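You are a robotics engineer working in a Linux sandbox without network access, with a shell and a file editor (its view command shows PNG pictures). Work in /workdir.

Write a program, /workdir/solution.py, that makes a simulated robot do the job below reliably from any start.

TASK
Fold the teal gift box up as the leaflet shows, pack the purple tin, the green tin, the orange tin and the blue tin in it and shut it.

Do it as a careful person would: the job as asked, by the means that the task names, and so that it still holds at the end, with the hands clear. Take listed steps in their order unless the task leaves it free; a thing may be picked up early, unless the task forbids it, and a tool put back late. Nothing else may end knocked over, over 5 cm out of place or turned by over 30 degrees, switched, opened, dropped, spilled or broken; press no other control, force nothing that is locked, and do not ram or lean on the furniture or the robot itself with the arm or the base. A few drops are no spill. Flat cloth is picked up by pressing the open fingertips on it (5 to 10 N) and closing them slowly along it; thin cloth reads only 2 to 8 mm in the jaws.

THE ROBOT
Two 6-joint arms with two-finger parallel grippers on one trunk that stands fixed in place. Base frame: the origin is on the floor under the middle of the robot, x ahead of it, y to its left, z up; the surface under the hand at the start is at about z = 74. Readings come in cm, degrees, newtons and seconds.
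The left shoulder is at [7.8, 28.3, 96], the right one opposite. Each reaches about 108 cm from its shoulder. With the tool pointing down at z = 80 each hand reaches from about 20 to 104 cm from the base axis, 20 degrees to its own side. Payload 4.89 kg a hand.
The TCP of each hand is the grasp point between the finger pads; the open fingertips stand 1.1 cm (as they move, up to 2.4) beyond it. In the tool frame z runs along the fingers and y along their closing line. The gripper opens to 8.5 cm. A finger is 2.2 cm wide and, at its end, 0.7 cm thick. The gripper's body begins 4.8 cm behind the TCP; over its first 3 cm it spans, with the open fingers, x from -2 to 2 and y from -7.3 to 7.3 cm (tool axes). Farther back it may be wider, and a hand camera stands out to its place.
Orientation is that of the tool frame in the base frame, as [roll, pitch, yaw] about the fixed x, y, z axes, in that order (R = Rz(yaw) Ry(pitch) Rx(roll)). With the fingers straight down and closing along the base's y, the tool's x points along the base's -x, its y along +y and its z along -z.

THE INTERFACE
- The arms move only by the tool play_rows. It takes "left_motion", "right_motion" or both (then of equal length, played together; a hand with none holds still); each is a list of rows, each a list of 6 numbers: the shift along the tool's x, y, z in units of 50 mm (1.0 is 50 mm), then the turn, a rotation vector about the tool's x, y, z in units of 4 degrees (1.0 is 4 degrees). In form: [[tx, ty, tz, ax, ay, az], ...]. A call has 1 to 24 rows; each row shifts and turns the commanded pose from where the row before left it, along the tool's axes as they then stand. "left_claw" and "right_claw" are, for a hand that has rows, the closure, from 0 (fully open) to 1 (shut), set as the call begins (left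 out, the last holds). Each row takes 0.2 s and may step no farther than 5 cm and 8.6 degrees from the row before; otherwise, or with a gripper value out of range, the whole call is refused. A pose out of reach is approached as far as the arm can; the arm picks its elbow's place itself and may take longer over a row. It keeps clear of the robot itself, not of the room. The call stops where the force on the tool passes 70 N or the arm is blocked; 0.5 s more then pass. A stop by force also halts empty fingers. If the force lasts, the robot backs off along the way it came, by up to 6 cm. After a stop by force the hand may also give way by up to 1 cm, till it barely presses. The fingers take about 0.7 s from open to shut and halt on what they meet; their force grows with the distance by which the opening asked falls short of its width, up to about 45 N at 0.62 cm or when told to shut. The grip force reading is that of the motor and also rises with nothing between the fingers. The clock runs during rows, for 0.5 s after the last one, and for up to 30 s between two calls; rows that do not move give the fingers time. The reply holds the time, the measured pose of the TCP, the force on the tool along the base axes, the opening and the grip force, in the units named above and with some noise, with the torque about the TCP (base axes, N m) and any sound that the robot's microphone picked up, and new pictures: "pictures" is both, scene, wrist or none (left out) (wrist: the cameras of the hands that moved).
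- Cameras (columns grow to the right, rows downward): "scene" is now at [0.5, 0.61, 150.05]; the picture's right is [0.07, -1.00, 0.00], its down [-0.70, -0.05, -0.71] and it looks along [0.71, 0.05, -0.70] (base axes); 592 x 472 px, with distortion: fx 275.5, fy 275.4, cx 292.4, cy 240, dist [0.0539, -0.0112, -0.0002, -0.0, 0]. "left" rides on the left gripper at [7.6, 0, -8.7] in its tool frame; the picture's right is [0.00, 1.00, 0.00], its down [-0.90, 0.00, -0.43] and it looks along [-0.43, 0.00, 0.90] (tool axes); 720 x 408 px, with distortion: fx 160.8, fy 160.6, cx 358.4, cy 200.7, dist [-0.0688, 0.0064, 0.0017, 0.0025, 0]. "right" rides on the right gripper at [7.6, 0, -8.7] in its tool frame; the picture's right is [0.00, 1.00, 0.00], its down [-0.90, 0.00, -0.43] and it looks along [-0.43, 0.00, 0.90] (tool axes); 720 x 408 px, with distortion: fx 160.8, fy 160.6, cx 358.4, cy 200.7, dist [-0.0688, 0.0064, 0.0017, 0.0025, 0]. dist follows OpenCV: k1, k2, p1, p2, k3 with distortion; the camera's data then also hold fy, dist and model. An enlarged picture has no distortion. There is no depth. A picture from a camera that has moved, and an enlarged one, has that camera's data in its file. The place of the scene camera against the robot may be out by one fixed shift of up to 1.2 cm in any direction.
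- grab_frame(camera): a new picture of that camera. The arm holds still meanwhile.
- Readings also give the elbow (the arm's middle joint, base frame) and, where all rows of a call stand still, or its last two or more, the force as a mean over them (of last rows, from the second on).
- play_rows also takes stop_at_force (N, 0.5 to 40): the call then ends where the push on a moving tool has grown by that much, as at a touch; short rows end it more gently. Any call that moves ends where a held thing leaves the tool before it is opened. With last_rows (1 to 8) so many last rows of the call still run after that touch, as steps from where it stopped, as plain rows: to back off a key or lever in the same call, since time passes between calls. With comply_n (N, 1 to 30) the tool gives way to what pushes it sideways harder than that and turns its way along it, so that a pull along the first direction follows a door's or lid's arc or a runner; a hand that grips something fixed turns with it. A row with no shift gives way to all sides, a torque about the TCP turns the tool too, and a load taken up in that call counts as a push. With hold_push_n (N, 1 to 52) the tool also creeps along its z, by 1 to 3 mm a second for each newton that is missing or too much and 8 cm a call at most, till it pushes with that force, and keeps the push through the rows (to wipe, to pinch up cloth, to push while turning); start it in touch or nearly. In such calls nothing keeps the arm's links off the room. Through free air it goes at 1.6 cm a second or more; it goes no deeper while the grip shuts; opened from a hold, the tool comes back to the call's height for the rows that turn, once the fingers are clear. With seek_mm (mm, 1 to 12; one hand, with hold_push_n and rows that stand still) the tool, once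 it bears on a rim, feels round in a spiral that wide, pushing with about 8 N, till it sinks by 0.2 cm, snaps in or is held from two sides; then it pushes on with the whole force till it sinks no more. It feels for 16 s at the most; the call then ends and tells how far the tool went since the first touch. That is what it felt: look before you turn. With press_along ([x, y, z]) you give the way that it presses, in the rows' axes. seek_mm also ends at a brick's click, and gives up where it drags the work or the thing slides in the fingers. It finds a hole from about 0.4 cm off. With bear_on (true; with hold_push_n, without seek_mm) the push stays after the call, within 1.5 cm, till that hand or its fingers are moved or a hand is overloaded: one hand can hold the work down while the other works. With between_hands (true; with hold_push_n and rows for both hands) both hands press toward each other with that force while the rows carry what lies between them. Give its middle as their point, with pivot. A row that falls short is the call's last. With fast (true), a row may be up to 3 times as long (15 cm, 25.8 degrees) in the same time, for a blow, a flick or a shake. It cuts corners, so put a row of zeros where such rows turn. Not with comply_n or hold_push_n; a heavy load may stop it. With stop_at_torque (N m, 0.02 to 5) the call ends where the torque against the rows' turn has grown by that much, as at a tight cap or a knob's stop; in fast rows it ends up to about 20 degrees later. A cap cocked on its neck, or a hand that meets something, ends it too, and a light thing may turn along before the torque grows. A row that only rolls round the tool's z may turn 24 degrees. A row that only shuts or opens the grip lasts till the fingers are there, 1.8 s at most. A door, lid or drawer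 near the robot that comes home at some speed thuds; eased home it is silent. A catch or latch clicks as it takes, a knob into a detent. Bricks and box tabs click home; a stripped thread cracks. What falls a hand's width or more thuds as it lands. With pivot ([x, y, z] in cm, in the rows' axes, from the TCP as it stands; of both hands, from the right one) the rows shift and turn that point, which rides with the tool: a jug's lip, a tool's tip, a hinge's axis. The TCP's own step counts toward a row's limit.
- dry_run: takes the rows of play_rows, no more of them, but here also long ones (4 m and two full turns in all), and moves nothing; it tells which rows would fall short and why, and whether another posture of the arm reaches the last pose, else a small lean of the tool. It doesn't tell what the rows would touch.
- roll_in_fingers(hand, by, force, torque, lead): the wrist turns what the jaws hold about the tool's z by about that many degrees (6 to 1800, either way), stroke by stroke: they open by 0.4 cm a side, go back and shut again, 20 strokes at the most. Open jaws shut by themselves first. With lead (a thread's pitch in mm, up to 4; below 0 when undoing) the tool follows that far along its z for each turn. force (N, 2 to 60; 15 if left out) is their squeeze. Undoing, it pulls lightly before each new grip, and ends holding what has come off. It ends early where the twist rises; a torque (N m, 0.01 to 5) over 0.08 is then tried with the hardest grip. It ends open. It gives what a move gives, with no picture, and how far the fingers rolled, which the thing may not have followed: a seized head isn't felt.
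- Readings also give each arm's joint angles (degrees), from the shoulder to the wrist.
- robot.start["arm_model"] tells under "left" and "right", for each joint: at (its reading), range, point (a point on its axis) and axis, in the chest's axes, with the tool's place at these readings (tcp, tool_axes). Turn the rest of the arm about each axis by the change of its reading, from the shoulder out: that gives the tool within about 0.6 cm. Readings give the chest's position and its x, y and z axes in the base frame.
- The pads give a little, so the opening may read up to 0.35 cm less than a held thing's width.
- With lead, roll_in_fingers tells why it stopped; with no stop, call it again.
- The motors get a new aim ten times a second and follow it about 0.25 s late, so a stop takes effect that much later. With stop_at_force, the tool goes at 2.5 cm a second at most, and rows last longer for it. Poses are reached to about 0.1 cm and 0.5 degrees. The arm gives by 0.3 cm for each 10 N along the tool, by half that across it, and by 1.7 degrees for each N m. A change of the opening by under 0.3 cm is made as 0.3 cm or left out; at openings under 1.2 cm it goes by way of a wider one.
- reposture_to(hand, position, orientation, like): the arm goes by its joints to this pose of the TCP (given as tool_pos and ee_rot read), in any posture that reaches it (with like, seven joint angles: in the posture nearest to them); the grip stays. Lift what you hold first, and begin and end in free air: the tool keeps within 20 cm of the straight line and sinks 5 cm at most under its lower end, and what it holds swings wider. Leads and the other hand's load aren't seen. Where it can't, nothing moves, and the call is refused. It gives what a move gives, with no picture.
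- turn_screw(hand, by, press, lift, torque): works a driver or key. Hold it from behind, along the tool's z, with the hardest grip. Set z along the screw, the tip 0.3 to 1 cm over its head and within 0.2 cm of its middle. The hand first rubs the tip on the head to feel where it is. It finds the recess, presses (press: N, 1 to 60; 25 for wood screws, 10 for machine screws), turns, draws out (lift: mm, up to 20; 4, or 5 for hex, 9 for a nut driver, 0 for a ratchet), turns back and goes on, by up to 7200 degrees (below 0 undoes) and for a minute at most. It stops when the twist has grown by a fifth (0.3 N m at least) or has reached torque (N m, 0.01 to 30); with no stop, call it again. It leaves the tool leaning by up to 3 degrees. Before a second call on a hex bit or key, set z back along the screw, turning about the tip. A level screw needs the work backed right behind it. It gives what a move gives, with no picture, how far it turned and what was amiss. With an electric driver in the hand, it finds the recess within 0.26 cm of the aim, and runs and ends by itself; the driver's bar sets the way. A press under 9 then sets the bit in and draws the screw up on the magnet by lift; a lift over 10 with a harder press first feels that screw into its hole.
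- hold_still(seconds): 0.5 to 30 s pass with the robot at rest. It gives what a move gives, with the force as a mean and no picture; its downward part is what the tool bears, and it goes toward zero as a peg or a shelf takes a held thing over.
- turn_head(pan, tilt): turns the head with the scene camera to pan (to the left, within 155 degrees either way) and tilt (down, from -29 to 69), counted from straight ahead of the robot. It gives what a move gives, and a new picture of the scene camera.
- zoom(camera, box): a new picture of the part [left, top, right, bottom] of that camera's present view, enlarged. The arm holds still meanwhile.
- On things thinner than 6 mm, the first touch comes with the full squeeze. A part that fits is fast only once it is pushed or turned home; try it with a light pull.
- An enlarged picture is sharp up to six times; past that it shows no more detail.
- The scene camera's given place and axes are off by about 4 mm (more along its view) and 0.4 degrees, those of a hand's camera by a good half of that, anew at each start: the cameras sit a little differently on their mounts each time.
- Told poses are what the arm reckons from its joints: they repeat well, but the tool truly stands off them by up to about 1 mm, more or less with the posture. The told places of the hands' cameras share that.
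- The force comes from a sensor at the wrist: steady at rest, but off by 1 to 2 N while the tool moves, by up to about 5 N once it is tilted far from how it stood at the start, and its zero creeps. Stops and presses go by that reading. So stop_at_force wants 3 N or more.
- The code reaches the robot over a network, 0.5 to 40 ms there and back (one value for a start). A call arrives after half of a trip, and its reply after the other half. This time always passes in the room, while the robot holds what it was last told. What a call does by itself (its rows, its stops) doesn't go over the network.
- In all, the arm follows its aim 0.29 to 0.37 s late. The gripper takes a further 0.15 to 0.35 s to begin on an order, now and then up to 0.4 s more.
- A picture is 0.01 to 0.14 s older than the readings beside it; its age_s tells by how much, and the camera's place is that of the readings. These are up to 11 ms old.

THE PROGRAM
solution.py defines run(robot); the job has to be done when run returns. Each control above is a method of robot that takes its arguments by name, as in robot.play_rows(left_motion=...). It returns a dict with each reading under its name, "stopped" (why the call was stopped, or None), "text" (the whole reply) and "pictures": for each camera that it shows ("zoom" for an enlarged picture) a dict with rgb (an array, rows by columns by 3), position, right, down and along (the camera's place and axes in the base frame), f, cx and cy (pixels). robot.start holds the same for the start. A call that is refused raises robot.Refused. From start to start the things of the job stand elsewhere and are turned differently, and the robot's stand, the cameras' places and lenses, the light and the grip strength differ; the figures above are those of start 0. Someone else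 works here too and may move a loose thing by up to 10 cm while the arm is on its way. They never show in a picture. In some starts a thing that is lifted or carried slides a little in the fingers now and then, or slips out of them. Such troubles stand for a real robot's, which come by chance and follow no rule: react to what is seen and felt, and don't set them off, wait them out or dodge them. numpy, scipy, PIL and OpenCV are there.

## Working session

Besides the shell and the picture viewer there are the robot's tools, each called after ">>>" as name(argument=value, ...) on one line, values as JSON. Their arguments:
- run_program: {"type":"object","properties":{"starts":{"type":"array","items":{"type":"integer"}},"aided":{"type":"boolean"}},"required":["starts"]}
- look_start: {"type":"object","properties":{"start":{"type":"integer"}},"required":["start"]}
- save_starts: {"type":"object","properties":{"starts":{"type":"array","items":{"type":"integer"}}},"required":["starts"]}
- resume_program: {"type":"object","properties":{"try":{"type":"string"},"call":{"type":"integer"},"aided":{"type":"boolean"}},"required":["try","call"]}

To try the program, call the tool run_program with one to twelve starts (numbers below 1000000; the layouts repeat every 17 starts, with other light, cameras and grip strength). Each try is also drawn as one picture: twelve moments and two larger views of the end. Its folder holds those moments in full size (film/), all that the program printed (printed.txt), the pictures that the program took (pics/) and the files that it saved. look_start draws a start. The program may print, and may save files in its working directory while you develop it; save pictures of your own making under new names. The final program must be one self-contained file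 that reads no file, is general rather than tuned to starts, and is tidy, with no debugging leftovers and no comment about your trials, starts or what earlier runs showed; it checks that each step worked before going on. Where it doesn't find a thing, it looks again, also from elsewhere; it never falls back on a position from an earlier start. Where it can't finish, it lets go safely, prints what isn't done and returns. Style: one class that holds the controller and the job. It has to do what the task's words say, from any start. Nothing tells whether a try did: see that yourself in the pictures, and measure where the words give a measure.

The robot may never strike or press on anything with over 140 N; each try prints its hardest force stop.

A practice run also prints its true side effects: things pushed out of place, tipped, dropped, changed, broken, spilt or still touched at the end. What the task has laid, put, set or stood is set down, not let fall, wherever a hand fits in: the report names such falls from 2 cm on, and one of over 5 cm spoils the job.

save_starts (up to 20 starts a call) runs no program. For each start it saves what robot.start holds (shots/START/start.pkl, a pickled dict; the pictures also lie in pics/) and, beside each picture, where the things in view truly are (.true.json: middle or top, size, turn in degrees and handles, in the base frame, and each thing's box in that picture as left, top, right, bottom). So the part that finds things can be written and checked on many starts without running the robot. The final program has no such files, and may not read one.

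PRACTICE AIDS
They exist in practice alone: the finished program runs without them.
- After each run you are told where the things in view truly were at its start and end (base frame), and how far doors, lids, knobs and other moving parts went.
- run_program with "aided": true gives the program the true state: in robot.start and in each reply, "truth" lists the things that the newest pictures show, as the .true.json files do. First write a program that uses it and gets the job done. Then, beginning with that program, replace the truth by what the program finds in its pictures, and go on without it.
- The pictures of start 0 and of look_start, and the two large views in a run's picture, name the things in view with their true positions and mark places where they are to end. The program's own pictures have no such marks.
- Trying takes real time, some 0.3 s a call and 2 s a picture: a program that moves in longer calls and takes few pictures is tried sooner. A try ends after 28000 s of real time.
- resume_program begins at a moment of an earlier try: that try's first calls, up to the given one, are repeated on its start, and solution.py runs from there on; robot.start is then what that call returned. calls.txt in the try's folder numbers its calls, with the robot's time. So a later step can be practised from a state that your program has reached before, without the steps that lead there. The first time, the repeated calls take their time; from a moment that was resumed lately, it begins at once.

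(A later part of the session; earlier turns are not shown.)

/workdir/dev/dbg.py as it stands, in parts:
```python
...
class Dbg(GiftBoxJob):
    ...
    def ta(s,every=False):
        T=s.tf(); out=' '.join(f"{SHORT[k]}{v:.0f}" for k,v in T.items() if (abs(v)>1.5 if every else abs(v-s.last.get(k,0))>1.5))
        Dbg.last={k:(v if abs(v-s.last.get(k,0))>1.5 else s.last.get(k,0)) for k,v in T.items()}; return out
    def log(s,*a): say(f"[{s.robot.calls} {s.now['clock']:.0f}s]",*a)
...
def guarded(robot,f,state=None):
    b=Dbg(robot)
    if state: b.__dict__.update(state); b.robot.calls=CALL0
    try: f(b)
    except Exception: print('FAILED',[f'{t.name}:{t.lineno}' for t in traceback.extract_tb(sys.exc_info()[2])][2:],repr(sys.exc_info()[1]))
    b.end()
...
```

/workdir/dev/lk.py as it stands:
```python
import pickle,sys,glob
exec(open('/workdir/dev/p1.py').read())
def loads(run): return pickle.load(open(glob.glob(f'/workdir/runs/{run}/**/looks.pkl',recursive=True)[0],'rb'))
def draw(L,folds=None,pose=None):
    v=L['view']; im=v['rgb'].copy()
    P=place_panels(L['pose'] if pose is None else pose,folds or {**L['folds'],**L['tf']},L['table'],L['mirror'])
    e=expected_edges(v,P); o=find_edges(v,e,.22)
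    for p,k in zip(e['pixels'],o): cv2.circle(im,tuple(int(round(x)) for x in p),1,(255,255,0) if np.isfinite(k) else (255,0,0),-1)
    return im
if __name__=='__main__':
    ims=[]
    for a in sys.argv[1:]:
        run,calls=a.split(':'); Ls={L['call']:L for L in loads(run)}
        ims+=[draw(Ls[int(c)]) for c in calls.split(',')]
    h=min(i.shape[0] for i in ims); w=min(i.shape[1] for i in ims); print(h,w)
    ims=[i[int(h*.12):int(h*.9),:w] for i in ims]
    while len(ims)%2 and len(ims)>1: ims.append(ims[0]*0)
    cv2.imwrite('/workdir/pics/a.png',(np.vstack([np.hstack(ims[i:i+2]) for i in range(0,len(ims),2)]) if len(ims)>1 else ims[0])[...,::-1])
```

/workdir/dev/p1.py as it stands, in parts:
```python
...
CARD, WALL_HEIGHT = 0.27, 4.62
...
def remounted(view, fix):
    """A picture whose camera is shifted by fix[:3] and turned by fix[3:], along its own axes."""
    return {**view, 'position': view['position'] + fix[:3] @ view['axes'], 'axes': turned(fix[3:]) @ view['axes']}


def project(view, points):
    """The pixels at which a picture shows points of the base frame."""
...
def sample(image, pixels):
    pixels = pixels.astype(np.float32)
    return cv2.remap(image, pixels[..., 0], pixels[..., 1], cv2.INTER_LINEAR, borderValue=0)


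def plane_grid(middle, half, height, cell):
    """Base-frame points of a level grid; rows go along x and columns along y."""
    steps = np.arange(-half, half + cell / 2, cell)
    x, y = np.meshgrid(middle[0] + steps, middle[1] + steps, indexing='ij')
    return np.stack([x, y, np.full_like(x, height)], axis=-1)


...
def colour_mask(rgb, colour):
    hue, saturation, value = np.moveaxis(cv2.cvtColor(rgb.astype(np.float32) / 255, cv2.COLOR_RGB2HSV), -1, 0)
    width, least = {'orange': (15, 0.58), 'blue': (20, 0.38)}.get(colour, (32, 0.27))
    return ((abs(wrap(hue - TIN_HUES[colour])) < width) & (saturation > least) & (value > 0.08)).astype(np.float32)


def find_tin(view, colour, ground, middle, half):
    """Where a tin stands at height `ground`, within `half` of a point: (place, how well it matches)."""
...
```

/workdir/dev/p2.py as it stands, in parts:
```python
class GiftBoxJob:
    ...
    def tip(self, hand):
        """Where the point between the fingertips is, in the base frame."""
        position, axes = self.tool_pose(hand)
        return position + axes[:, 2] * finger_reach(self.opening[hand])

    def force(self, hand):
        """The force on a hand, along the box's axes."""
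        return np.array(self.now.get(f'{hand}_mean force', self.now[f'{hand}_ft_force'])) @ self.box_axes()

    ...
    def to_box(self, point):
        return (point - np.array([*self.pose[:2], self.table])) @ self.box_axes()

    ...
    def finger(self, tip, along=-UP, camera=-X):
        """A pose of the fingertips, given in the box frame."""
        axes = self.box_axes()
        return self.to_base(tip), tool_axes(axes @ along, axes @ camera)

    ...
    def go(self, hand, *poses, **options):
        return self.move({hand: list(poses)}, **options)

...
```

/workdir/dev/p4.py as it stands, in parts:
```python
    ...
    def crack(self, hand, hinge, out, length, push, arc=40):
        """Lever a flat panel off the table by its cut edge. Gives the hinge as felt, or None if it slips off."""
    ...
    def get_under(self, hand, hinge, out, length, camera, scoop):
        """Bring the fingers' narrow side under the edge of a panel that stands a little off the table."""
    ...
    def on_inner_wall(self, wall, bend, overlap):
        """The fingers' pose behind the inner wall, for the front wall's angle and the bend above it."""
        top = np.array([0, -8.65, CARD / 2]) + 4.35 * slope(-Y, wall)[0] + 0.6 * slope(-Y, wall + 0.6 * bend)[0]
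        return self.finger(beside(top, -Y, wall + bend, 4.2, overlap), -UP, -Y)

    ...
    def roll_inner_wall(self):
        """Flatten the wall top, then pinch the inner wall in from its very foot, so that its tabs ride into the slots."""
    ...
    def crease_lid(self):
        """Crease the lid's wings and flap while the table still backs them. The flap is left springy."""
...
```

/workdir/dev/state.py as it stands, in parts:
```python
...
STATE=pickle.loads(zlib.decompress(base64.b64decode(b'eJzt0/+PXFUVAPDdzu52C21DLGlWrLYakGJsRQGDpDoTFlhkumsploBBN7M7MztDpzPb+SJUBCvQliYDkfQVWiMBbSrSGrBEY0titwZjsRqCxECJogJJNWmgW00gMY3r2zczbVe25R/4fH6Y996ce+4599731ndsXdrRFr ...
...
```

```bash
cd /workdir/dev
grep -v "left the tool" ../runs/062_start1/log.txt | sed -E 's/err\[[^]]*\]//; s/  +/ /g' | cut -c1-130 | sed -n 14,75p; sed -n 205,217p ../runs/062_start9/calls.txt | cut -c1-200
python3 st.py 062_start9 158
cat > r.py <<'E'
def run(robot):
    def f(b):
        b.verbose=('crack',)
        b.crease_lid()
    guarded(robot,f,STATE)
E
./mk.sh p1.py p2.py p3.py p4.py dbg.py state.py r.py
```

```text
[91 151s] crack felt -0.12 F [10.79 -1.94 3.97]
[103 177s] look [75.18 -7.03 90.15] s0.78 fS87/86 fFe0/-10 fBe0/-10
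[109 192s] crack FAIL F [ 0.30 -0.40 0.50]
[111 196s] look [75.71 -6.96 90.94] s0.76 nS0/0 fFe0/-10 fBe0/-10
[115 209s] crack felt -0.26 F [-12.21 -3.19 4.11]
[126 234s] look [76.10 -6.88 91.44] s0.74 nS82/85 fFe0/-10 fBe0/-10
[132 250s] look [76.09 -6.88 91.38] s0.76 fFe93/92 fBe0/-10
[138 266s] look [76.07 -6.88 91.35] s0.79 nFe95/93 fBe0/-10
[142 277s] crack felt -0.11 F [-0.91 -8.09 4.37]
 ['heard: click, click']
[165 327s] look [75.98 -6.90 91.18] s0.77 fBe0/-10
[165 327s] << fold_tray True
[172 344s] look [75.94 -6.82 91.18] s0.84 fBe0/-10
[178 361s] look [75.99 -6.85 91.23] s0.88 nBe84/86 fBe0/-10
[184 378s] look [76.00 -6.85 91.24] s0.90 fBe87/85
[184 378s] << fold_back_ears True
[191 391s] look [75.97 -6.87 91.14] s0.88 
[201 413s] crack FAIL F [-0.20 0.10 -0.20]
[203 417s] look [76.00 -6.88 91.17] s0.88 fW0/0
[213 440s] crack FAIL F [-0.00 -0.20 0.40]
[215 444s] look [76.02 -6.87 91.18] s0.88 fW0/0
[225 467s] crack FAIL F [-0.09 0.40 0.10]
[227 471s] look [76.04 -6.88 91.21] s0.88 fW0/0
[237 494s] crack FAIL F [-0.49 0.41 -0.10]
[239 498s] look [76.05 -6.87 91.22] s0.88 fW0/0
[239 498s] TROUBLE ['crease_lid:1144', 'fold_until:1046'] RuntimeError("the far wing doesn't stay folded")
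[245 508s] look [76.12 -6.88 91.32] s0.91 
[255 524s] look [76.06 -6.87 91.21] s0.88 
[265 548s] crack FAIL F [-0.39 0.41 -0.50]
[267 552s] look [76.08 -6.86 91.24] s0.88 fW0/0
[277 574s] crack FAIL F [-0.39 0.61 -0.30]
[279 578s] look [76.09 -6.85 91.24] s0.88 fW0/0
[289 601s] crack FAIL F [0.10 0.20 0.00]
[291 606s] look [76.12 -6.85 91.27] s0.88 fW0/0
[301 628s] crack FAIL F [-0.20 0.20 0.10]
[303 632s] look [76.14 -6.85 91.28] s0.88 fW0/0
[303 632s] TROUBLE ['crease_lid:1144', 'fold_until:1046'] RuntimeError("the far wing doesn't stay folded")
[309 643s] look [76.20 -6.86 91.37] s0.91 
[319 660s] look [76.16 -6.85 91.25] s0.88 
[324 674s] crack felt -0.21 F [11.81 3.27 4.00]
[332 696s] look [76.30 -6.79 92.04] s0.87 fW97/97
[339 713s] crack felt -0.81 F [-14.34 5.04 3.28]
[347 734s] look [76.67 -6.95 90.46] s0.90 nW98/98
[352 746s] crack felt -0.17 F [-3.45 14.24 8.94]
[359 760s] look [76.67 -7.09 90.38] s0.89 fl45/48
[359 760s] << crease_lid True
[366 771s] look [76.61 -7.07 90.66] s0.91 
 ['left hand out of reach, approached as far as the arm can: row 23 (row 23: joint 3 at its end (1 is at the shoulder); short by 0
[376 797s] look [76.59 -7.15 91.15] s0.90 BW33/-0
[376 797s] << fold_back_wall True
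[379 803s] look [76.58 -7.17 91.07] s0.90 BW33/-0
[391 813s] pick purple [ 70.46 -37.39] ('right', 15) 4.59
[398 827s] look [76.59 -7.17 91.10] s0.90 
[419 845s] pick green [75.07 35.30] ('left', 15) 4.59
[427 863s] look [76.59 -7.17 91.07] s0.90 
[448 881s] pick orange [ 71.99 -46.07] ('right', 15) 4.59
[455 896s] look [76.60 -7.17 91.08] s0.90 
[481 914s] pick blue [88.99 31.26] ('left', 15) 4.59
[489 932s] look [76.59 -7.17 91.07] s0.90 
[496 932s] tin green [80.50 -3.69] true [79.7, -3.8, 75.4]
[507 941s] tin blue [74.56 -4.36] true [73.8, -4.4, 75.4]
[515 951s] pick blue [74.01 -3.96] ('right', 15) 4.59
205 440.6 s zoom
206 443.6 s play_rows
207 447.4 s play_rows
208 449.2 s play_rows
209 451.0 s play_rows
210 452.8 s play_rows
211 454.6 s play_rows
212 456.3 s play_rows
213 458.1 s play_rows
214 460.1 s play_rows
215 461.1 s play_rows
216 463.3 s play_rows
217 463.3 s zoom
```

>>> resume_program(try="062_start9", call=158, aided=true)

```text
start 9: the program ran to its end; ended at 499 s after 83 calls; force stops 0; side effects: wj box lid is still touched; picture: runs/063_start9/film.png
truly, at the start (base frame, cm): teal gift box middle [73.8, 3.3, 74.1], turned 172.0 degrees; purple tin middle [80.6, -37.0, 75.1], turned 118.0 degrees; teal gift box inside top [73.8, 3.1, 74.3], turned 172.0 degrees; green tin middle [77.3, 30.3, 75.1], turned -110.0 degrees; orange tin middle [68.4, -39.8, 75.1], turned 86.0 degrees; blue tin middle [95.5, 27.4, 75.1], turned -130.0 degrees; teal gift box lid flap middle [69.5, -27.4, 74.1], turned to 0.0 degrees (shut 90.0, open 0.0); teal gift box right lid wing middle [61.6, -16.6, 74.1], turned to 0.0 degrees (shut 90.0, open 0.0); teal gift box lid middle [70.9, -17.6, 74.1], turned to 0.0 degrees (shut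 90.0, open 0.0); teal gift box right front ear middle [65.1, 15.6, 74.1], turned to -0.0 degrees (shut 90.0, open 0.0); teal gift box right side middle [63.6, 4.7, 74.1], turned to 0.0 degrees (shut 90.0, open 0.0); teal gift box left lid wing middle [80.1, -19.2, 74.1], turned to 0.0 degrees (shut 90.0, open 0.0); teal gift box right back ear middle [62.1, -6.0, 74.1], turned to 0.0 degrees (shut 90.0, open 0.0); teal gift box front wall middle [75.3, 14.0, 74.1], turned to -0.0 degrees (shut 90.0, open 0.0); teal gift box wall top middle [75.6, 16.5, 74.1], turned to -0.0 degrees (shut 90.0, open 0.0); teal gift box inner wall middle [76.0, 18.9, 74.1], turned to 0.0 degrees (shut 90.0, open 0.0)
truly, at the end (base frame, cm): teal gift box middle [71.9, 7.3, 74.2], turned -179.0 degrees; purple tin middle [80.6, -37.0, 75.1], turned 118.0 degrees; teal gift box inside top [71.9, 7.1, 74.3], turned -179.0 degrees; green tin middle [77.8, 33.0, 75.1], turned -108.0 degrees; orange tin middle [68.4, -39.8, 75.1], turned 86.0 degrees; blue tin middle [95.5, 27.4, 75.1], turned -130.0 degrees; teal gift box lid middle [72.3, -13.9, 74.1], turned to 0.2 degrees (shut 90.0, open 0.0); teal gift box back wall middle [72.1, -3.6, 74.1], turned to -0.2 degrees (shut 90.0, open 0.0); teal gift box right lid wing middle [64.8, -14.3, 75.8], turned to 97.2 degrees (shut 90.0, open 0.0); teal gift box left lid wing middle [79.7, -14.0, 75.8], turned to 100.1 degrees (shut 90.0, open 0.0); teal gift box right back ear middle [66.3, -1.4, 76.3], turned to 85.4 degrees (shut 90.0, open 0.0); teal gift box left back ear middle [77.8, -1.2, 76.3], turned to 85.2 degrees (shut 90.0, open 0.0); teal gift box lid flap middle [72.5, -23.7, 74.1], turned to 0.1 degrees (shut 90.0, open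 0.0); teal gift box right side middle [63.7, 7.1, 76.3], turned to 89.1 degrees (shut 90.0, open 0.0); teal gift box left side middle [80.1, 7.4, 76.3], turned to 89.1 degrees (shut 90.0, open 0.0); teal gift box inner wall middle [71.8, 15.2, 76.3], turned to 89.6 degrees (shut 90.0, open 0.0)
truly, parts that move: teal gift box lid flap turns from 90 (shut) to 0 (open) degrees: 0 at the start, -0.1 to 0.2 on the way, 0.1 at the end; teal gift box right lid wing turns from 90 (shut) to 0 (open) degrees: 0 at the start, 0 to 163.4 on the way, 97.2 at the end; teal gift box lid turns from 90 (shut) to 0 (open) degrees: 0 at the start, -0.6 to 0.3 on the way, 0.2 at the end; teal gift box right front ear turns from 90 (shut) to 0 (open) degrees: -0 at the start, -13.6 to 160.1 on the way, 89.5 at the end; teal gift box right side turns from 90 (shut) to 0 (open) degrees: 0 at the start, 0 to 140.9 on the way, 89.1 at the end; teal gift box left lid wing turns from 90 (shut) to 0 (open) degrees: 0 at the start, 0 to 168.1 on the way, 100.1 at the end; teal gift box right back ear turns from 90 (shut) to 0 (open) degrees: 0 at the start, -13.6 to 149.4 on the way, 85.4 at the end; teal gift box front wall turns from 90 (shut) to 0 (open) degrees: -0 at the start, -0.1 to 92.8 on the way, 89.3 at the end
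FAILED ['crease_lid:1145', 'fold_until:1046'] RuntimeError("the flap doesn't stay folded")
nS89 fS89 nFe90 fFe90 FW89 WT90 IW90 nBe85 fBe85 nW97 fW100
```

```bash
cd /workdir/runs; grep -v "left the tool" 063_start9/log.txt | sed -E 's/err\[[^]]*\]//; s/  +/ /g' | cut -c1-110 | head -44; python3 -c "
import pickle
for r,c in (('062_start9',158),('062_start1',184),('062_start15',190),('062_start7',16)):
    print(pickle.load(open(f'{r}/state{c}.pkl','rb'))['table'])"
```

```text
[165 336s] look [ 71.39 7.18 270.79] s0.88 
[166 341s] r tip [12.40 22.92 0.74] F [0.41 0.07 0.43] w0.00 nS89 fS89 nFe90 fFe90 FW89 WT90 IW89 nBe86 fBe85
[167 344s] r tip [11.70 22.96 0.02] F [ 7.69 -0.96 3.95] w0.00 
[168 346s] r tip [11.52 23.02 0.03] F [19.07 -0.50 3.78] w0.00 
[169 348s] r tip [11.45 23.07 0.01] F [20.18 -1.12 5.31] w0.00 
[170 350s] r tip [10.19 23.09 2.67] F [11.57 1.32 4.62] w0.00 fW51
[170 350s] crack felt -0.30 F [11.57 1.32 4.62]
[174 366s] held 8 F [ 0.69 -0.70 5.77] fW168
[178 371s] look [ 71.46 7.15 270.28] s0.89 fW101/100
[179 376s] r tip [-12.63 22.98 0.72] F [-0.05 -0.39 0.82] w0.00 fW100
[180 379s] r tip [-11.79 22.96 -0.02] F [-5.11 0.82 7.80] w0.00 
[181 381s] r tip [-11.64 23.00 -0.04] F [-17.06 1.65 10.99] w0.00 
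[182 383s] r tip [-11.40 23.01 -0.02] F [-16.18 1.76 5.90] w0.00 
[183 384s] r tip [-11.21 23.06 -0.03] F [-19.02 1.85 8.71] w0.00 
[184 385s] r tip [-11.12 23.04 -0.01] F [-20.12 1.96 8.74] w0.00 
[185 387s] r tip [-9.92 23.07 2.34] F [-13.69 3.48 4.39] w0.00 nW44
[185 387s] crack felt -0.63 F [-13.69 3.48 4.39]
[189 403s] held 8 F [ 2.03 -0.82 6.49] nW163
[193 408s] look [ 71.77 7.26 271.42] s0.90 nW98/97
[194 411s] r tip [-0.12 33.96 0.72] F [ 0.11 -0.43 0.41] w0.00 nW97
[195 415s] r tip [-0.12 33.14 0.18] F [-0.59 4.41 7.88] w0.00 
[196 417s] r tip [-0.01 32.55 0.27] F [-0.38 4.84 8.81] w0.00 
[197 419s] r tip [-0.06 31.94 0.25] F [-0.99 3.99 6.63] w0.00 
[198 420s] r tip [-0.05 31.34 0.27] F [-0.24 3.80 9.16] w0.00 
[199 422s] r tip [-0.04 30.76 0.27] F [-0.48 3.82 7.17] w0.00 
[200 424s] r tip [-0.02 30.12 0.26] F [-0.05 4.55 6.75] w0.00 
[201 426s] r tip [-0.03 29.52 0.26] F [-0.78 4.36 8.00] w0.00 
[202 428s] r tip [-0.17 28.46 2.55] F [ 0.09 -0.10 0.26] w0.00 
[203 429s] crack FAIL F [-0.09 -0.30 0.00]
[205 431s] look [ 71.81 7.26 271.39] s0.90 fl0/0
[206 434s] r tip [-0.19 33.99 0.80] F [ 0.05 -0.32 0.10] w0.00 
[207 438s] r tip [-0.11 33.13 0.19] F [-1.01 3.80 7.36] w0.00 
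[208 440s] r tip [-0.04 32.58 0.27] F [1.12 4.70 8.89] w0.00 
[209 441s] r tip [-0.06 31.92 0.25] F [0.50 3.78 6.04] w0.00 
[210 443s] r tip [-0.04 31.31 0.26] F [-0.50 4.30 6.26] w0.00 
[211 445s] r tip [-0.05 30.82 0.26] F [1.02 4.73 8.68] w0.00 
[212 447s] r tip [-0.06 30.12 0.27] F [0.06 4.06 7.39] w0.00 
[213 448s] r tip [-0.03 29.49 0.27] F [0.07 4.08 7.52] w0.00 
[214 450s] r tip [-0.19 28.51 2.56] F [ 0.29 -0.67 -0.64] w0.00 
[215 451s] crack FAIL F [ 0.50 -0.19 0.30]
[217 454s] look [ 71.82 7.25 271.35] s0.89 fl0/0
[218 457s] r tip [-0.20 34.01 0.79] F [ 0.52 -0.46 -0.06] w0.00 
[219 460s] r tip [-0.08 33.13 0.21] F [-0.54 3.95 7.00] w0.00 
[220 462s] r tip [-0.05 32.60 0.26] F [0.25 4.18 8.77] w0.00 
74.02000359448465
74.17
74.03000359448464
74.0
```

```bash
cd /workdir/dev; sed -n 179,204p ../runs/062_start7/calls.txt | cut -c1-200 | tr '\n' ';'; echo; sed -n 111,139p ../runs/062_start9/calls.txt | cut -c1-200 | tr '\n' ';'; grep -n "left the tool\|out of reach" ../runs/062_start7/log.txt | head; python3 lk.py 062_start7:179,203
```

```text
179 331.0 s zoom;180 334.3 s play_rows;181 338.2 s play_rows;182 340.1 s play_rows;183 342.2 s play_rows;184 345.5 s play_rows;185 347.0 s play_rows;186 352.6 s play_rows;187 353.7 s play_rows;188 357.8 s play_rows;189 361.3 s hold_still;190 365.3 s play_rows;191 366.8 s play_rows;192 368.3 s play_rows;193 371.1 s play_rows;194 374.2 s play_rows;195 376.2 s play_rows;196 377.9 s play_rows;197 379.6 s play_rows;198 381.8 s play_rows;199 383.3 s play_rows;200 384.8 s play_rows;201 386.6 s play_rows;202 389.1 s play_rows;203 389.2 s zoom;204 394.9 s play_rows;
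111 214.3 s zoom;112 217.4 s play_rows;113 221.2 s play_rows;114 223.0 s play_rows;115 224.2 s play_rows;116 226.2 s play_rows;117 229.4 s play_rows;118 230.8 s play_rows;119 236.2 s play_rows;120 237.1 s play_rows;121 241.1 s play_rows;122 244.7 s hold_still;123 248.4 s play_rows;124 249.8 s play_rows;125 251.2 s play_rows;126 253.2 s play_rows;127 255.4 s play_rows;128 257.2 s play_rows;129 259.4 s play_rows;130 261.0 s play_rows;131 263.0 s play_rows;132 264.4 s play_rows;133 265.8 s play_rows;134 266.7 s play_rows;135 268.9 s play_rows;136 271.9 s play_rows;137 273.1 s play_rows;138 275.5 s play_rows;139 275.5 s zoom;37:   STOP 282 row 2 (left hand): the held thing left the tool; th
48:   STOP 415 row 2 (left hand): the held thing left the tool; th
60:   STOP 529 row 2 (left hand): the held thing left the tool; th
73:   STOP 666 row 2 (left hand): the held thing left the tool; th
476 592
```

View /workdir/pics/a.png

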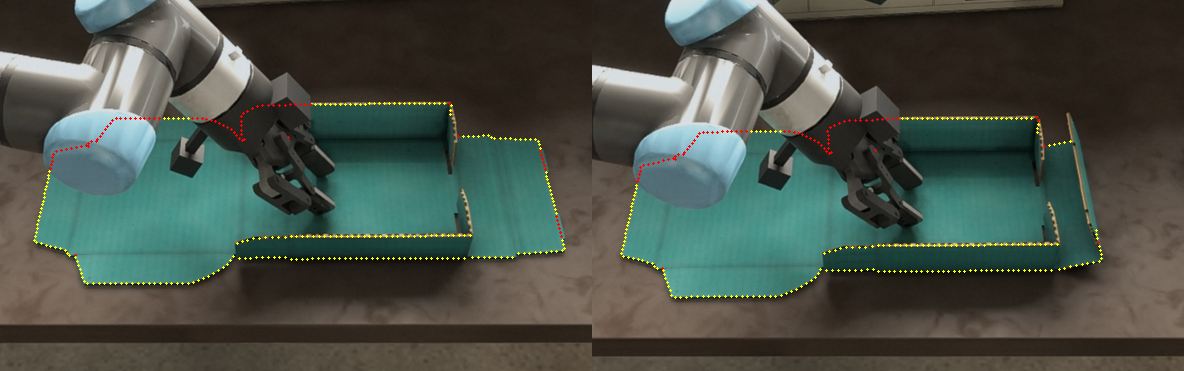

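```bash
cd /workdir/dev; cat > st2.py <<'E'
import sys,pickle,numpy as np
exec(open('lk.py').read().split("if __name__")[0])
run,base,call=sys.argv[1],sys.argv[2],int(sys.argv[3])
st=pickle.load(open(f'/workdir/runs/{run}/state{base}.pkl','rb'))
L=[L for L in loads(run) if L['call']==call][0]
st.update(pose=L['pose'],folds=L['folds'],before=L['before'][0]); del st['aim']
pickle.dump(st,open(f'/workdir/runs/{run}/state{call}.pkl','wb'))
E
python3 st2.py 062_start7 16 179; python3 st.py 062_start7 179
cat > r.py <<'E'
def run(robot):
    def f(b):
        b.holding_down={'left':40}; b.opening={'left':4.5,'right':0}
        p=b.pose; b.pose=b.before; t,a=b.finger((-3,-29,12)); b.pose=p
        b.log('drift',b.to_box(b.tip('right'))-b.to_box(t))
        b.aim['right']=(t-a[:,2]*2.36,a)
        b.verbose=('raise_front','roll_inner_wall')
        hand='right'
        b.crack(hand, np.array([0, -13.0, CARD / 2]), -Y, 4.8, 19, arc=42)
        b.log('cracked',b.ta(True))
        b.get_under(hand, np.array([0, -8.5, CARD / 2]), -Y, 9.15, -Y, 1.15)
        b.log('under',b.to_box(b.tip(hand)),b.force(hand),b.ta())
        for st in ((5, 42, 2), (15, 42, 2.3), (30, 40, 2.3), (45, 35, 2.3), (60, 28, 2.2),(75, 20, 2), (88, 15, 1.8), (90, 30, 1.6), (90, 50, 1.4), (90, 70, 1.3)):
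            b.go(hand,b.on_inner_wall(*st),step=.8); b.log(st,b.to_box(b.tip(hand)),b.force(hand),b.ta())
        b.roll_inner_wall()
    guarded(robot,f,STATE)
E
./mk.sh p1.py p2.py p3.py p4.py dbg.py state.py r.py
```

```text
(no output)
```

>>> resume_program(try="062_start7", call=179, aided=true)

```text
start 7: the program ran to its end; ended at 392 s after 30 calls; force stops 0; side effects: wj box is still touched; picture: runs/064_start7/film.png
truly, at the start (base frame, cm): teal gift box middle [73.6, 7.1, 74.1], turned -48.0 degrees; purple tin middle [68.8, -32.4, 75.1], turned -25.0 degrees; teal gift box inside top [73.7, 7.2, 74.3], turned -48.0 degrees; green tin middle [74.9, 33.3, 75.1], turned -111.0 degrees; orange tin middle [73.7, -17.5, 75.1], turned 115.0 degrees; blue tin middle [87.8, 41.2, 75.1], turned -176.0 degrees; teal gift box left back ear middle [74.8, 22.0, 74.1], turned to 0.0 degrees (shut 90.0, open 0.0); teal gift box left side middle [66.8, 14.8, 74.1], turned to 0.0 degrees (shut 90.0, open 0.0); teal gift box right front ear middle [72.2, -7.9, 74.1], turned to -0.0 degrees (shut 90.0, open 0.0); teal gift box left lid wing middle [83.4, 28.4, 74.1], turned to 0.0 degrees (shut 90.0, open 0.0); teal gift box inner wall middle [61.9, -3.4, 74.1], turned to 0.0 degrees (shut 90.0, open 0.0); teal gift box left front ear middle [58.5, 7.5, 74.1], turned to -0.0 degrees (shut 90.0, open 0.0); teal gift box wall top middle [63.7, -1.7, 74.1], turned to -0.0 degrees (shut 90.0, open 0.0); teal gift box front wall middle [65.5, -0.1, 74.1], turned to -0.0 degrees (shut 90.0, open 0.0); teal gift box back wall middle [81.7, 14.3, 74.1], turned to -0.0 degrees (shut 90.0, open 0.0); teal gift box lid middle [89.4, 21.2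, 74.1], turned to 0.0 degrees (shut 90.0, open 0.0)
truly, at the end (base frame, cm): teal gift box middle [71.6, -6.7, 74.1], turned 1.0 degrees; purple tin middle [68.8, -32.4, 75.1], turned -25.0 degrees; teal gift box inside top [71.6, -6.6, 74.3], turned 1.0 degrees; green tin middle [72.4, 35.0, 75.1], turned -109.0 degrees; orange tin middle [78.5, -33.0, 75.1], turned 87.0 degrees; blue tin middle [87.8, 41.2, 75.1], turned -176.0 degrees; teal gift box back wall middle [71.5, 4.1, 74.2], turned to 0.5 degrees (shut 90.0, open 0.0); teal gift box inner wall middle [71.8, -18.5, 78.1], turned to 4.2 degrees (shut 90.0, open 0.0); teal gift box left back ear middle [63.0, 3.9, 76.3], turned to -0.6 degrees (shut 90.0, open 0.0); teal gift box left front ear middle [66.0, -15.0, 76.6], turned to 93.4 degrees (shut 90.0, open 0.0); teal gift box left side middle [63.2, -6.8, 76.3], turned to 83.0 degrees (shut 90.0, open 0.0); teal gift box wall top middle [71.8, -19.4, 75.8], turned to 89.5 degrees (shut 90.0, open 0.0); teal gift box right back ear middle [79.9, 4.1, 76.3], turned to -0.6 degrees (shut 90.0, open 0.0); teal gift box right front ear middle [77.4, -14.9, 76.6], turned to 91.4 degrees (shut 90.0, open 0.0); teal gift box front wall middle [71.8, -17.5, 74.8], turned to 17.1 degrees (shut 90.0, open 0.0); teal gift box right side middle [80.0, -6.6, 76.3], turned to 83.6 degrees (shut 90.0, open 0.0)
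truly, parts that move: teal gift box left back ear turns from 90 (shut) to 0 (open) degrees: 0 at the start, -10.6 to 0.7 on the way, -0.6 at the end; teal gift box left side turns from 90 (shut) to 0 (open) degrees: 0 at the start, 0 to 139.5 on the way, 83 at the end; teal gift box right front ear turns from 90 (shut) to 0 (open) degrees: -0 at the start, -13.1 to 158.8 on the way, 91.4 at the end; teal gift box left lid wing turns from 90 (shut) to 0 (open) degrees: 0 at the start, 0 to 0.1 on the way, 0.1 at the end; teal gift box inner wall turns from 90 (shut) to 0 (open) degrees: 0 at the start, -28.4 to 45.4 on the way, 4.2 at the end; teal gift box left front ear turns from 90 (shut) to 0 (open) degrees: -0 at the start, -10.7 to 162.3 on the way, 93.4 at the end; teal gift box wall top turns from 90 (shut) to 0 (open) degrees: -0 at the start, -0 to 151.5 on the way, 89.5 at the end; teal gift box front wall turns from 90 (shut) to 0 (open) degrees: -0 at the start, -0.2 to 93.3 on the way, 17.1 at the end
nS83 fS84 nFe93 fFe91 FW17 WT90 IW4
```

```bash
cd /workdir/runs; cat > ../dev/lg.sh <<'E'
#!/bin/bash
grep -v "left the tool" /workdir/runs/$1/log.txt | sed -E 's/err\[[^]]*\]//; s/  +/ /g; s/\[ /[/g' | cut -c1-${2:-120}
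E
chmod +x ../dev/lg.sh; ../dev/lg.sh 064_start7
```

```text
[179 331s] drift [-0.17 0.00 0.08]
[183 342s] crack felt -0.03 F [-0.93 -9.82 5.47]
[183 342s] cracked nS78 fS79 nFe93 fFe91 WT17 IW38
[185 346s] under [-0.12 -18.35 1.06] [-3.48 -19.07 7.90] WT5 IW26
[186 348s] (5, 42, 2) [-0.14 -17.85 1.92] [-0.97 -7.19 2.10] WT12 IW31
[187 349s] (15, 42, 2.3) [-0.12 -17.04 2.97] [0.44 -5.90 1.60] FW4 WT16 IW37
[188 350s] (30, 40, 2.3) [-0.12 -15.60 4.49] [-0.05 -5.10 0.50] FW15 WT18 IW44
[189 351s] (45, 35, 2.3) [-0.13 -14.13 5.69] [0.96 -4.01 0.40] FW28
[190 353s] (60, 28, 2.2) [-0.12 -12.47 6.59] [0.47 -3.40 1.70] FW43 IW45
[191 354s] (75, 20, 2) [-0.15 -10.90 7.24] [1.17 -2.71 1.80] FW59 IW41
[192 355s] (88, 15, 1.8) [-0.20 -9.48 7.54] [-1.32 -2.49 0.60] FW74 WT14 IW35
[193 356s] (90, 30, 1.6) [-0.18 -8.40 7.44] [0.98 -2.31 1.30] FW83
[194 357s] (90, 50, 1.4) [-0.17 -7.50 7.03] [0.38 -1.80 2.50] FW91
[195 358s] (90, 70, 1.3) [-0.19 -6.74 6.25] [-2.22 -2.28 4.30] nFe105 fFe108 FW93 WT20 IW45
[196 363s] r tip [-0.07 -8.18 4.58] F [-7.58 -1.14 37.01] w0.00 nS89 fS89 nFe92 fFe89 FW80 WT88 IW20
[197 366s] held 3 F [-6.63 -1.41 34.83] WT92 IW16
[199 372s] r tip [-0.20 -7.69 4.97] F [-0.79 -1.08 1.69] w2.59 nS84 fS84 nFe90 FW76 WT65 IW38
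[200 373s] r tip [-0.15 -7.59 4.95] F [-0.54 -0.42 0.56] w5.21 fFe90 FW56 WT54 IW33
[201 376s] r tip [-0.16 -7.53 4.08] F [-4.30 -7.23 17.48] w4.88 nS89 fS90 nFe93 FW51 WT89 IW29
[202 379s] r tip [-0.13 -7.59 3.58] F [-10.96 -16.62 42.19] w4.68 nFe95 fFe94 WT129 IW-21
[203 381s] r tip [-0.06 -8.22 1.95] F [-10.04 -31.11 37.80] w5.92 nS92 fS92 nFe88 fFe88 FW23 WT147 IW-26
[204 383s] r tip [-0.06 -8.75 2.13] F [-7.15 -32.26 33.25] w4.75 
[205 385s] r tip [-0.04 -9.22 2.19] F [-8.43 -34.55 35.78] w3.72 
[206 387s] r tip [-0.01 -9.68 2.30] F [-7.86 -37.00 36.28] w2.64 WT150 IW-28
[207 389s] r tip [-0.00 -9.70 2.32] F [-6.98 -34.13 34.99] w2.59 
[208 390s] r tip [-0.11 -8.53 0.88] F [0.23 -5.91 5.63] w4.63 nS84 fS85 nFe99 fFe100 FW-0 WT152 IW12
[209 392s] end nS83 fS84 nFe93 fFe91 FW17 WT90 IW4
```

```bash
cd /workdir/runs; grep "tip\|held" 056_start16/printed.txt | sed -E 's/  +/ /g; s/\[ /[/g' | cut -c1-130 | head -22; grep "tip\|held" 055_start16/printed.txt | sed -E 's/  +/ /g; s/\[ /[/g' | cut -c1-130 | tail -32 | head -22
```

```text
[133 281s] fold_front l tip [-0.01 -19.47 0.60] F [0.48 -0.08 -0.33] w0.00 nS80 fS81 nFe93 fFe91 fBe-7
[134 284s] fold_front l tip [0.06 -18.39 -0.02] F [0.17 -2.95 4.82] w0.00 nS80 fS81 nFe93 fFe91 fBe-7
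[135 285s] fold_front l tip [0.06 -18.19 -0.03] F [2.45 -12.76 5.07] w0.00 nS80 fS81 nFe93 fFe91 fBe-7
[136 286s] fold_front l tip [0.05 -18.12 -0.01] F [0.46 -18.90 5.84] w0.00 nS80 fS81 nFe93 fFe91 fBe-7
[137 288s] fold_front l tip [0.03 -16.36 3.53] F [-0.50 -9.08 5.85] w0.00 nS80 fS81 nFe93 fFe91 WT19 IW36 fBe-7
[141 300s] fold_front l tip [-0.03 -6.70 6.16] F [-1.07 -2.35 4.31] w0.00 nS80 fS81 nFe108 fFe111 FW93 WT27 IW37 fBe-7
[142 304s] fold_front l tip [0.06 -8.40 4.53] F [-5.34 0.90 34.05] w0.00 nS90 fS90 nFe89 fFe89 FW81 WT93 IW13 fBe-7
[143 307s] held 3 F [-4.98 0.75 34.07] nS90 fS90 nFe89 fFe89 FW81 WT95 IW11 fBe-7
[145 312s] fold_front l tip [0.03 -7.68 4.81] F [0.41 -1.09 1.21] w2.60 nS85 fS85 nFe94 fFe91 FW85 WT73 IW22 fBe-7
[146 314s] fold_front l tip [-0.04 -7.64 4.86] F [0.50 -0.68 1.13] w5.15 nS85 fS85 nFe92 fFe91 FW85 WT72 IW23 fBe-7
[147 316s] fold_front l tip [-0.03 -7.28 3.27] F [0.53 -0.41 2.53] w4.60 nS89 fS88 nFe91 fFe90 FW86 WT86 IW30 fBe-7
[148 318s] fold_front l tip [-0.00 -6.93 1.62] F [0.06 0.77 3.13] w4.00 nS90 fS90 nFe90 fFe90 FW88 WT97 IW37 fBe-7
[149 320s] fold_front l tip [-0.09 -6.89 0.44] F [0.43 2.60 1.62] w4.05 nS90 fS90 nFe90 fFe90 FW88 WT96 IW36 fBe-7
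[150 322s] fold_front l tip [-0.07 -7.19 0.27] F [0.75 6.73 0.04] w3.20 nS90 fS90 nFe90 fFe90 FW88 WT96 IW51 fBe-7
[151 324s] fold_front l tip [-0.08 -7.57 0.28] F [0.88 7.83 -0.18] w2.45 nS90 fS90 nFe90 fFe90 FW88 WT94 IW65 fBe-7
 STOP 152 stopped in row 4 (left hand): the held thing left the tool; the comman
[154 329s] fold_front l tip [-0.07 -8.02 0.39] F [-2.51 3.54 -0.50] w1.55 nS88 fS89 nFe90 fFe90 FW89 WT73 IW98 fBe-7
[155 332s] fold_front l tip [-0.07 -8.31 0.47] F [-0.89 2.10 -0.37] w0.93 nS88 fS89 nFe90 fFe90 FW90 WT71 IW109 fBe-7
[156 334s] fold_front l tip [-0.07 -8.34 0.58] F [0.17 0.17 -0.59] w4.53 nS88 fS88 nFe90 fFe90 FW90 WT76 IW103 fBe-7
[158 337s] fold_front l tip [0.00 -8.32 5.44] F [0.52 -0.17 0.06] w0.00 nS88 fS88 nFe90 fFe90 FW90 WT77 IW102 fBe-7
[159 340s] fold_front l tip [0.03 -8.29 4.54] F [-4.75 5.01 30.85] w0.00 nS89 fS89 nFe90 fFe90 FW89 WT88 IW91 fBe-7
 STOP 163 stopped in row 2 (right hand): the held thing left the tool; the comma
[101 205s] held 8 F [7.85 0.24 6.68] fS143 fFe-20 fBe-20
[116 242s] held 8 F [-4.50 0.92 8.39] nS141 fS85 nFe-13 fFe-7 nBe-13 fBe-7
[123 258s] held 3 F [-0.47 0.55 -0.45] nS84 fS81 fFe158 fBe-7
[129 274s] held 3 F [0.82 -0.65 0.76] nS80 fS81 nFe161 fFe91 fBe-7
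[142 302s] tuck_front l tip [0.07 -7.92 5.88] F [0.11 0.06 6.48] w0.00 nS79 fS80 nFe97 fFe97 FW92 WT24 IW35 fBe-7
[143 304s] tuck_front l tip [0.07 -8.04 5.52] F [-0.75 1.34 10.70] w0.00 nS79 fS80 nFe97 fFe97 FW92 WT31 IW37 fBe-7
[144 305s] tuck_front l tip [0.10 -8.17 5.18] F [-0.09 2.43 13.22] w0.00 nS80 fS80 nFe94 fFe94 FW88 WT44 IW41 fBe-7
[145 307s] tuck_front l tip [0.08 -8.28 4.78] F [-2.66 0.47 22.56] w0.00 nS85 fS85 nFe92 fFe91 FW84 WT71 IW27 fBe-7
[146 308s] tuck_front l tip [0.10 -8.34 4.51] F [-5.10 0.36 31.06] w0.00 nS90 fS90 nFe89 fFe89 FW82 WT93 IW14 fBe-7
[147 312s] held 3 F [-4.92 0.50 31.31] nS90 fS90 nFe89 fFe89 FW82 WT94 IW14 fBe-7
[148 314s] tuck_front l tip [0.00 -8.11 4.84] F [0.92 -0.82 1.65] w0.00 nS85 fS85 nFe90 fFe90 FW84 WT74 IW20 fBe-7
[149 317s] tuck_front l tip [-0.02 -7.80 4.92] F [-0.07 -0.39 2.26] w0.00 nS84 fS85 nFe88 fFe90 FW77 WT73 IW24 fBe-7
[150 319s] tuck_front l tip [0.03 -7.67 4.92] F [-0.03 -0.70 1.48] w2.00 nS84 fS85 nFe93 fFe90 FW83 WT71 IW24 fBe-7
[151 320s] tuck_front l tip [0.02 -7.68 4.87] F [-0.56 -0.28 1.61] w3.60 nS84 fS85 nFe92 fFe90 FW83 WT71 IW26 fBe-7
[152 322s] tuck_front l tip [-0.03 -7.54 4.88] F [0.82 -0.53 1.31] w5.20 nS84 fS85 nFe92 fFe90 FW83 WT71 IW26 fBe-7
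[153 324s] tuck_front l tip [-0.03 -7.30 3.98] F [-0.58 -0.12 2.62] w4.60 nS87 fS87 nFe91 fFe91 FW83 WT76 IW33 fBe-7
[154 325s] tuck_front l tip [-0.01 -7.26 3.13] F [0.66 -0.10 2.64] w3.92 nS89 fS89 nFe89 fFe89 FW85 WT86 IW35 fBe-7
[155 327s] tuck_front l tip [-0.01 -7.32 2.48] F [0.85 0.75 3.51] w3.00 nS90 fS90 nFe91 fFe90 FW88 WT96 IW37 fBe-7
[156 329s] tuck_front l tip [-0.02 -7.56 2.03] F [0.96 2.19 5.08] w2.45 nS90 fS90 nFe90 fFe90 FW88 WT98 IW49 fBe-7
[157 331s] tuck_front l tip [-0.03 -7.83 1.77] F [0.25 6.56 8.29] w2.00 nS90 fS90 nFe90 fFe90 FW88 WT97 IW61 fBe-7
[158 332s] tuck_front l tip [-0.01 -7.92 1.82] F [-2.50 13.24 10.35] w1.80 nS90 fS90 nFe90 fFe90 FW88 WT89 IW72 fBe-7
[159 334s] tuck_front l tip [-0.02 -8.36 1.54] F [1.19 1.92 1.85] w4.05 nS89 fS89 nFe89 fFe89 FW88 WT90 IW61 fBe-7
```

```bash
cd /workdir/runs/062_start15
ls pics | wc -l; ls pics | sed -n '1,400p' | grep -E "^(39[3-9]|40[0-5])" | tr '\n' ' '; sed -n 392,406p calls.txt | tr '\n' ';'; cat pics/$(ls pics | grep -E "^39[4-9].*json" | head -1) | head -c 600
```

```text
3776
392 758.2 s zoom;393 758.3 s zoom;394 758.4 s zoom;395 758.4 s zoom;396 758.5 s zoom;397 758.5 s zoom;398 758.6 s zoom;399 758.6 s zoom;400 758.7 s zoom;401 758.7 s zoom;402 758.8 s zoom;403 758.8 s zoom;404 758.9 s zoom;405 758.9 s zoom;406 759.0 s zoom;{"position": [0.46, -0.01, 149.96], "right": [-0.0006, -1.0, 0.0], "down": [-0.7079, 0.0004, -0.7063], "along": [0.7063, -0.0004, -0.7079], "f": 2003.6, "cx": -295.1, "cy": 341.0, "age_s": 0.028}
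```

```bash
cd /workdir/runs/062_start15; ls pics | head -5; df -h /workdir | tail -1; du -sh /workdir/runs; cd ../../dev; cat > t7.py <<'E'
exec(open('lk.py').read().split("if __name__")[0])
import json
def pic(run,k,fix=None):
    f=sorted(glob.glob(f'/workdir/runs/{run}/pics/*.json'),key=lambda s:int(s.split('/')[-1].split('_')[0]))
    f=[x for x in f if 'true' not in x]
    return f
def load(f,fix=None):
    v=json.load(open(f)); v['rgb']=cv2.imread(f.replace('.json','.png'))[...,::-1].copy(); v['position']=np.array(v['position']); v['axes']=np.array([v['right'],v['down'],v['along']])
    return v if fix is None else remounted(v,fix)
if __name__=='__main__':
    f=pic('062_start15',0); n=sum(1 for l in open('/workdir/runs/062_start15/calls.txt').read().splitlines()[:395] if 'zoom' in l or 'grab' in l or 'head' in l)
    print(n,[x.split('/')[-1] for x in f[n-3:n+12]])
E
python3 t7.py
```

```text
000_left.json
000_left.png
000_right.json
000_right.png
000_scene.json
/dev/vda        252G  3.4G   78G   5% /
1.9G	/workdir/runs
105 ['428_right.json', '429_zoom.json', '440_zoom.json', '441_zoom.json', '442_zoom.json', '443_zoom.json', '444_zoom.json', '445_zoom.json', '446_zoom.json', '447_zoom.json', '448_zoom.json', '449_zoom.json', '450_zoom.json', '451_zoom.json', '452_zoom.json']
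```

```bash
cd /workdir/dev; cat > t7.py <<'E'
exec(open('lk.py').read().split("if __name__")[0])
import json
def load(f,fix=None):
    v=json.load(open(f)); v['rgb']=cv2.imread(f.replace('.json','.png'))[...,::-1].copy(); v['position']=np.array(v['position']); v['axes']=np.array([v['right'],v['down'],v['along']])
    return v if fix is None else remounted(v,fix)
if __name__=='__main__':
    ims=[]
    for run,call,tins in (('062_start15',392,{'purple':(74.9,-10),'green':(74.8,-3.5),'orange':(68.4,-10)}),('062_start9',415,{'purple':(75.2,3.9),'green':(75,10.3),'orange':(68.9,4.1),'blue':(68.8,10.2)}),('062_start1',489,{'purple':(79.7,-10),'green':(79.7,-3.8),'orange':(73.4,-10.1),'blue':(73.8,-4.4)}),('060_start16',319,{'purple':(65.4,2),'green':(70,6.5),'orange':(61.1,6.6),'blue':(65.6,10.8)})):
        L=[L for L in loads(run) if L['call']==call][0]; v=L['view']
        for c,p in tins.items():
            r,s=find_tin(v,c,74.27,np.array([*p,74]),14); print(run,c,None if r is None else np.round(r[:2]-p,2),round(s,2))
        g=project(v,plane_grid(L['pose'],11,76.5,.08)); im=sample(v['rgb'],g)[::-1,::-1]
        m=np.stack([colour_mask(im,'orange'),colour_mask(im,'green'),np.maximum(colour_mask(im,'blue'),.6*colour_mask(im,'purple'))],-1)
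        ims.append(np.vstack([im,(m*255).astype(np.uint8)]))
    cv2.imwrite('/workdir/pics/a.png',np.hstack(ims)[...,::-1])
E
python3 t7.py
```

```text
062_start15 purple [0.68 0.13] 0.25
062_start15 green [0.2 0. ] 0.76
062_start15 orange None 0.0
062_start9 purple None 0.0
062_start9 green [ 0.15 -0.02] 0.56
062_start9 orange [0.18 0.  ] 0.59
062_start9 blue [ 0.03 -0.15] 0.2
062_start1 purple [0.4  0.03] 0.26
062_start1 green [0.9  0.15] 0.62
062_start1 orange None 0.0
062_start1 blue [0.8  0.15] 0.58
060_start16 purple [0.2 0. ] 0.59
060_start16 green [0.2  0.13] 0.7
060_start16 orange [0.3  0.03] 0.36
060_start16 blue [0.18 0.13] 0.67
```

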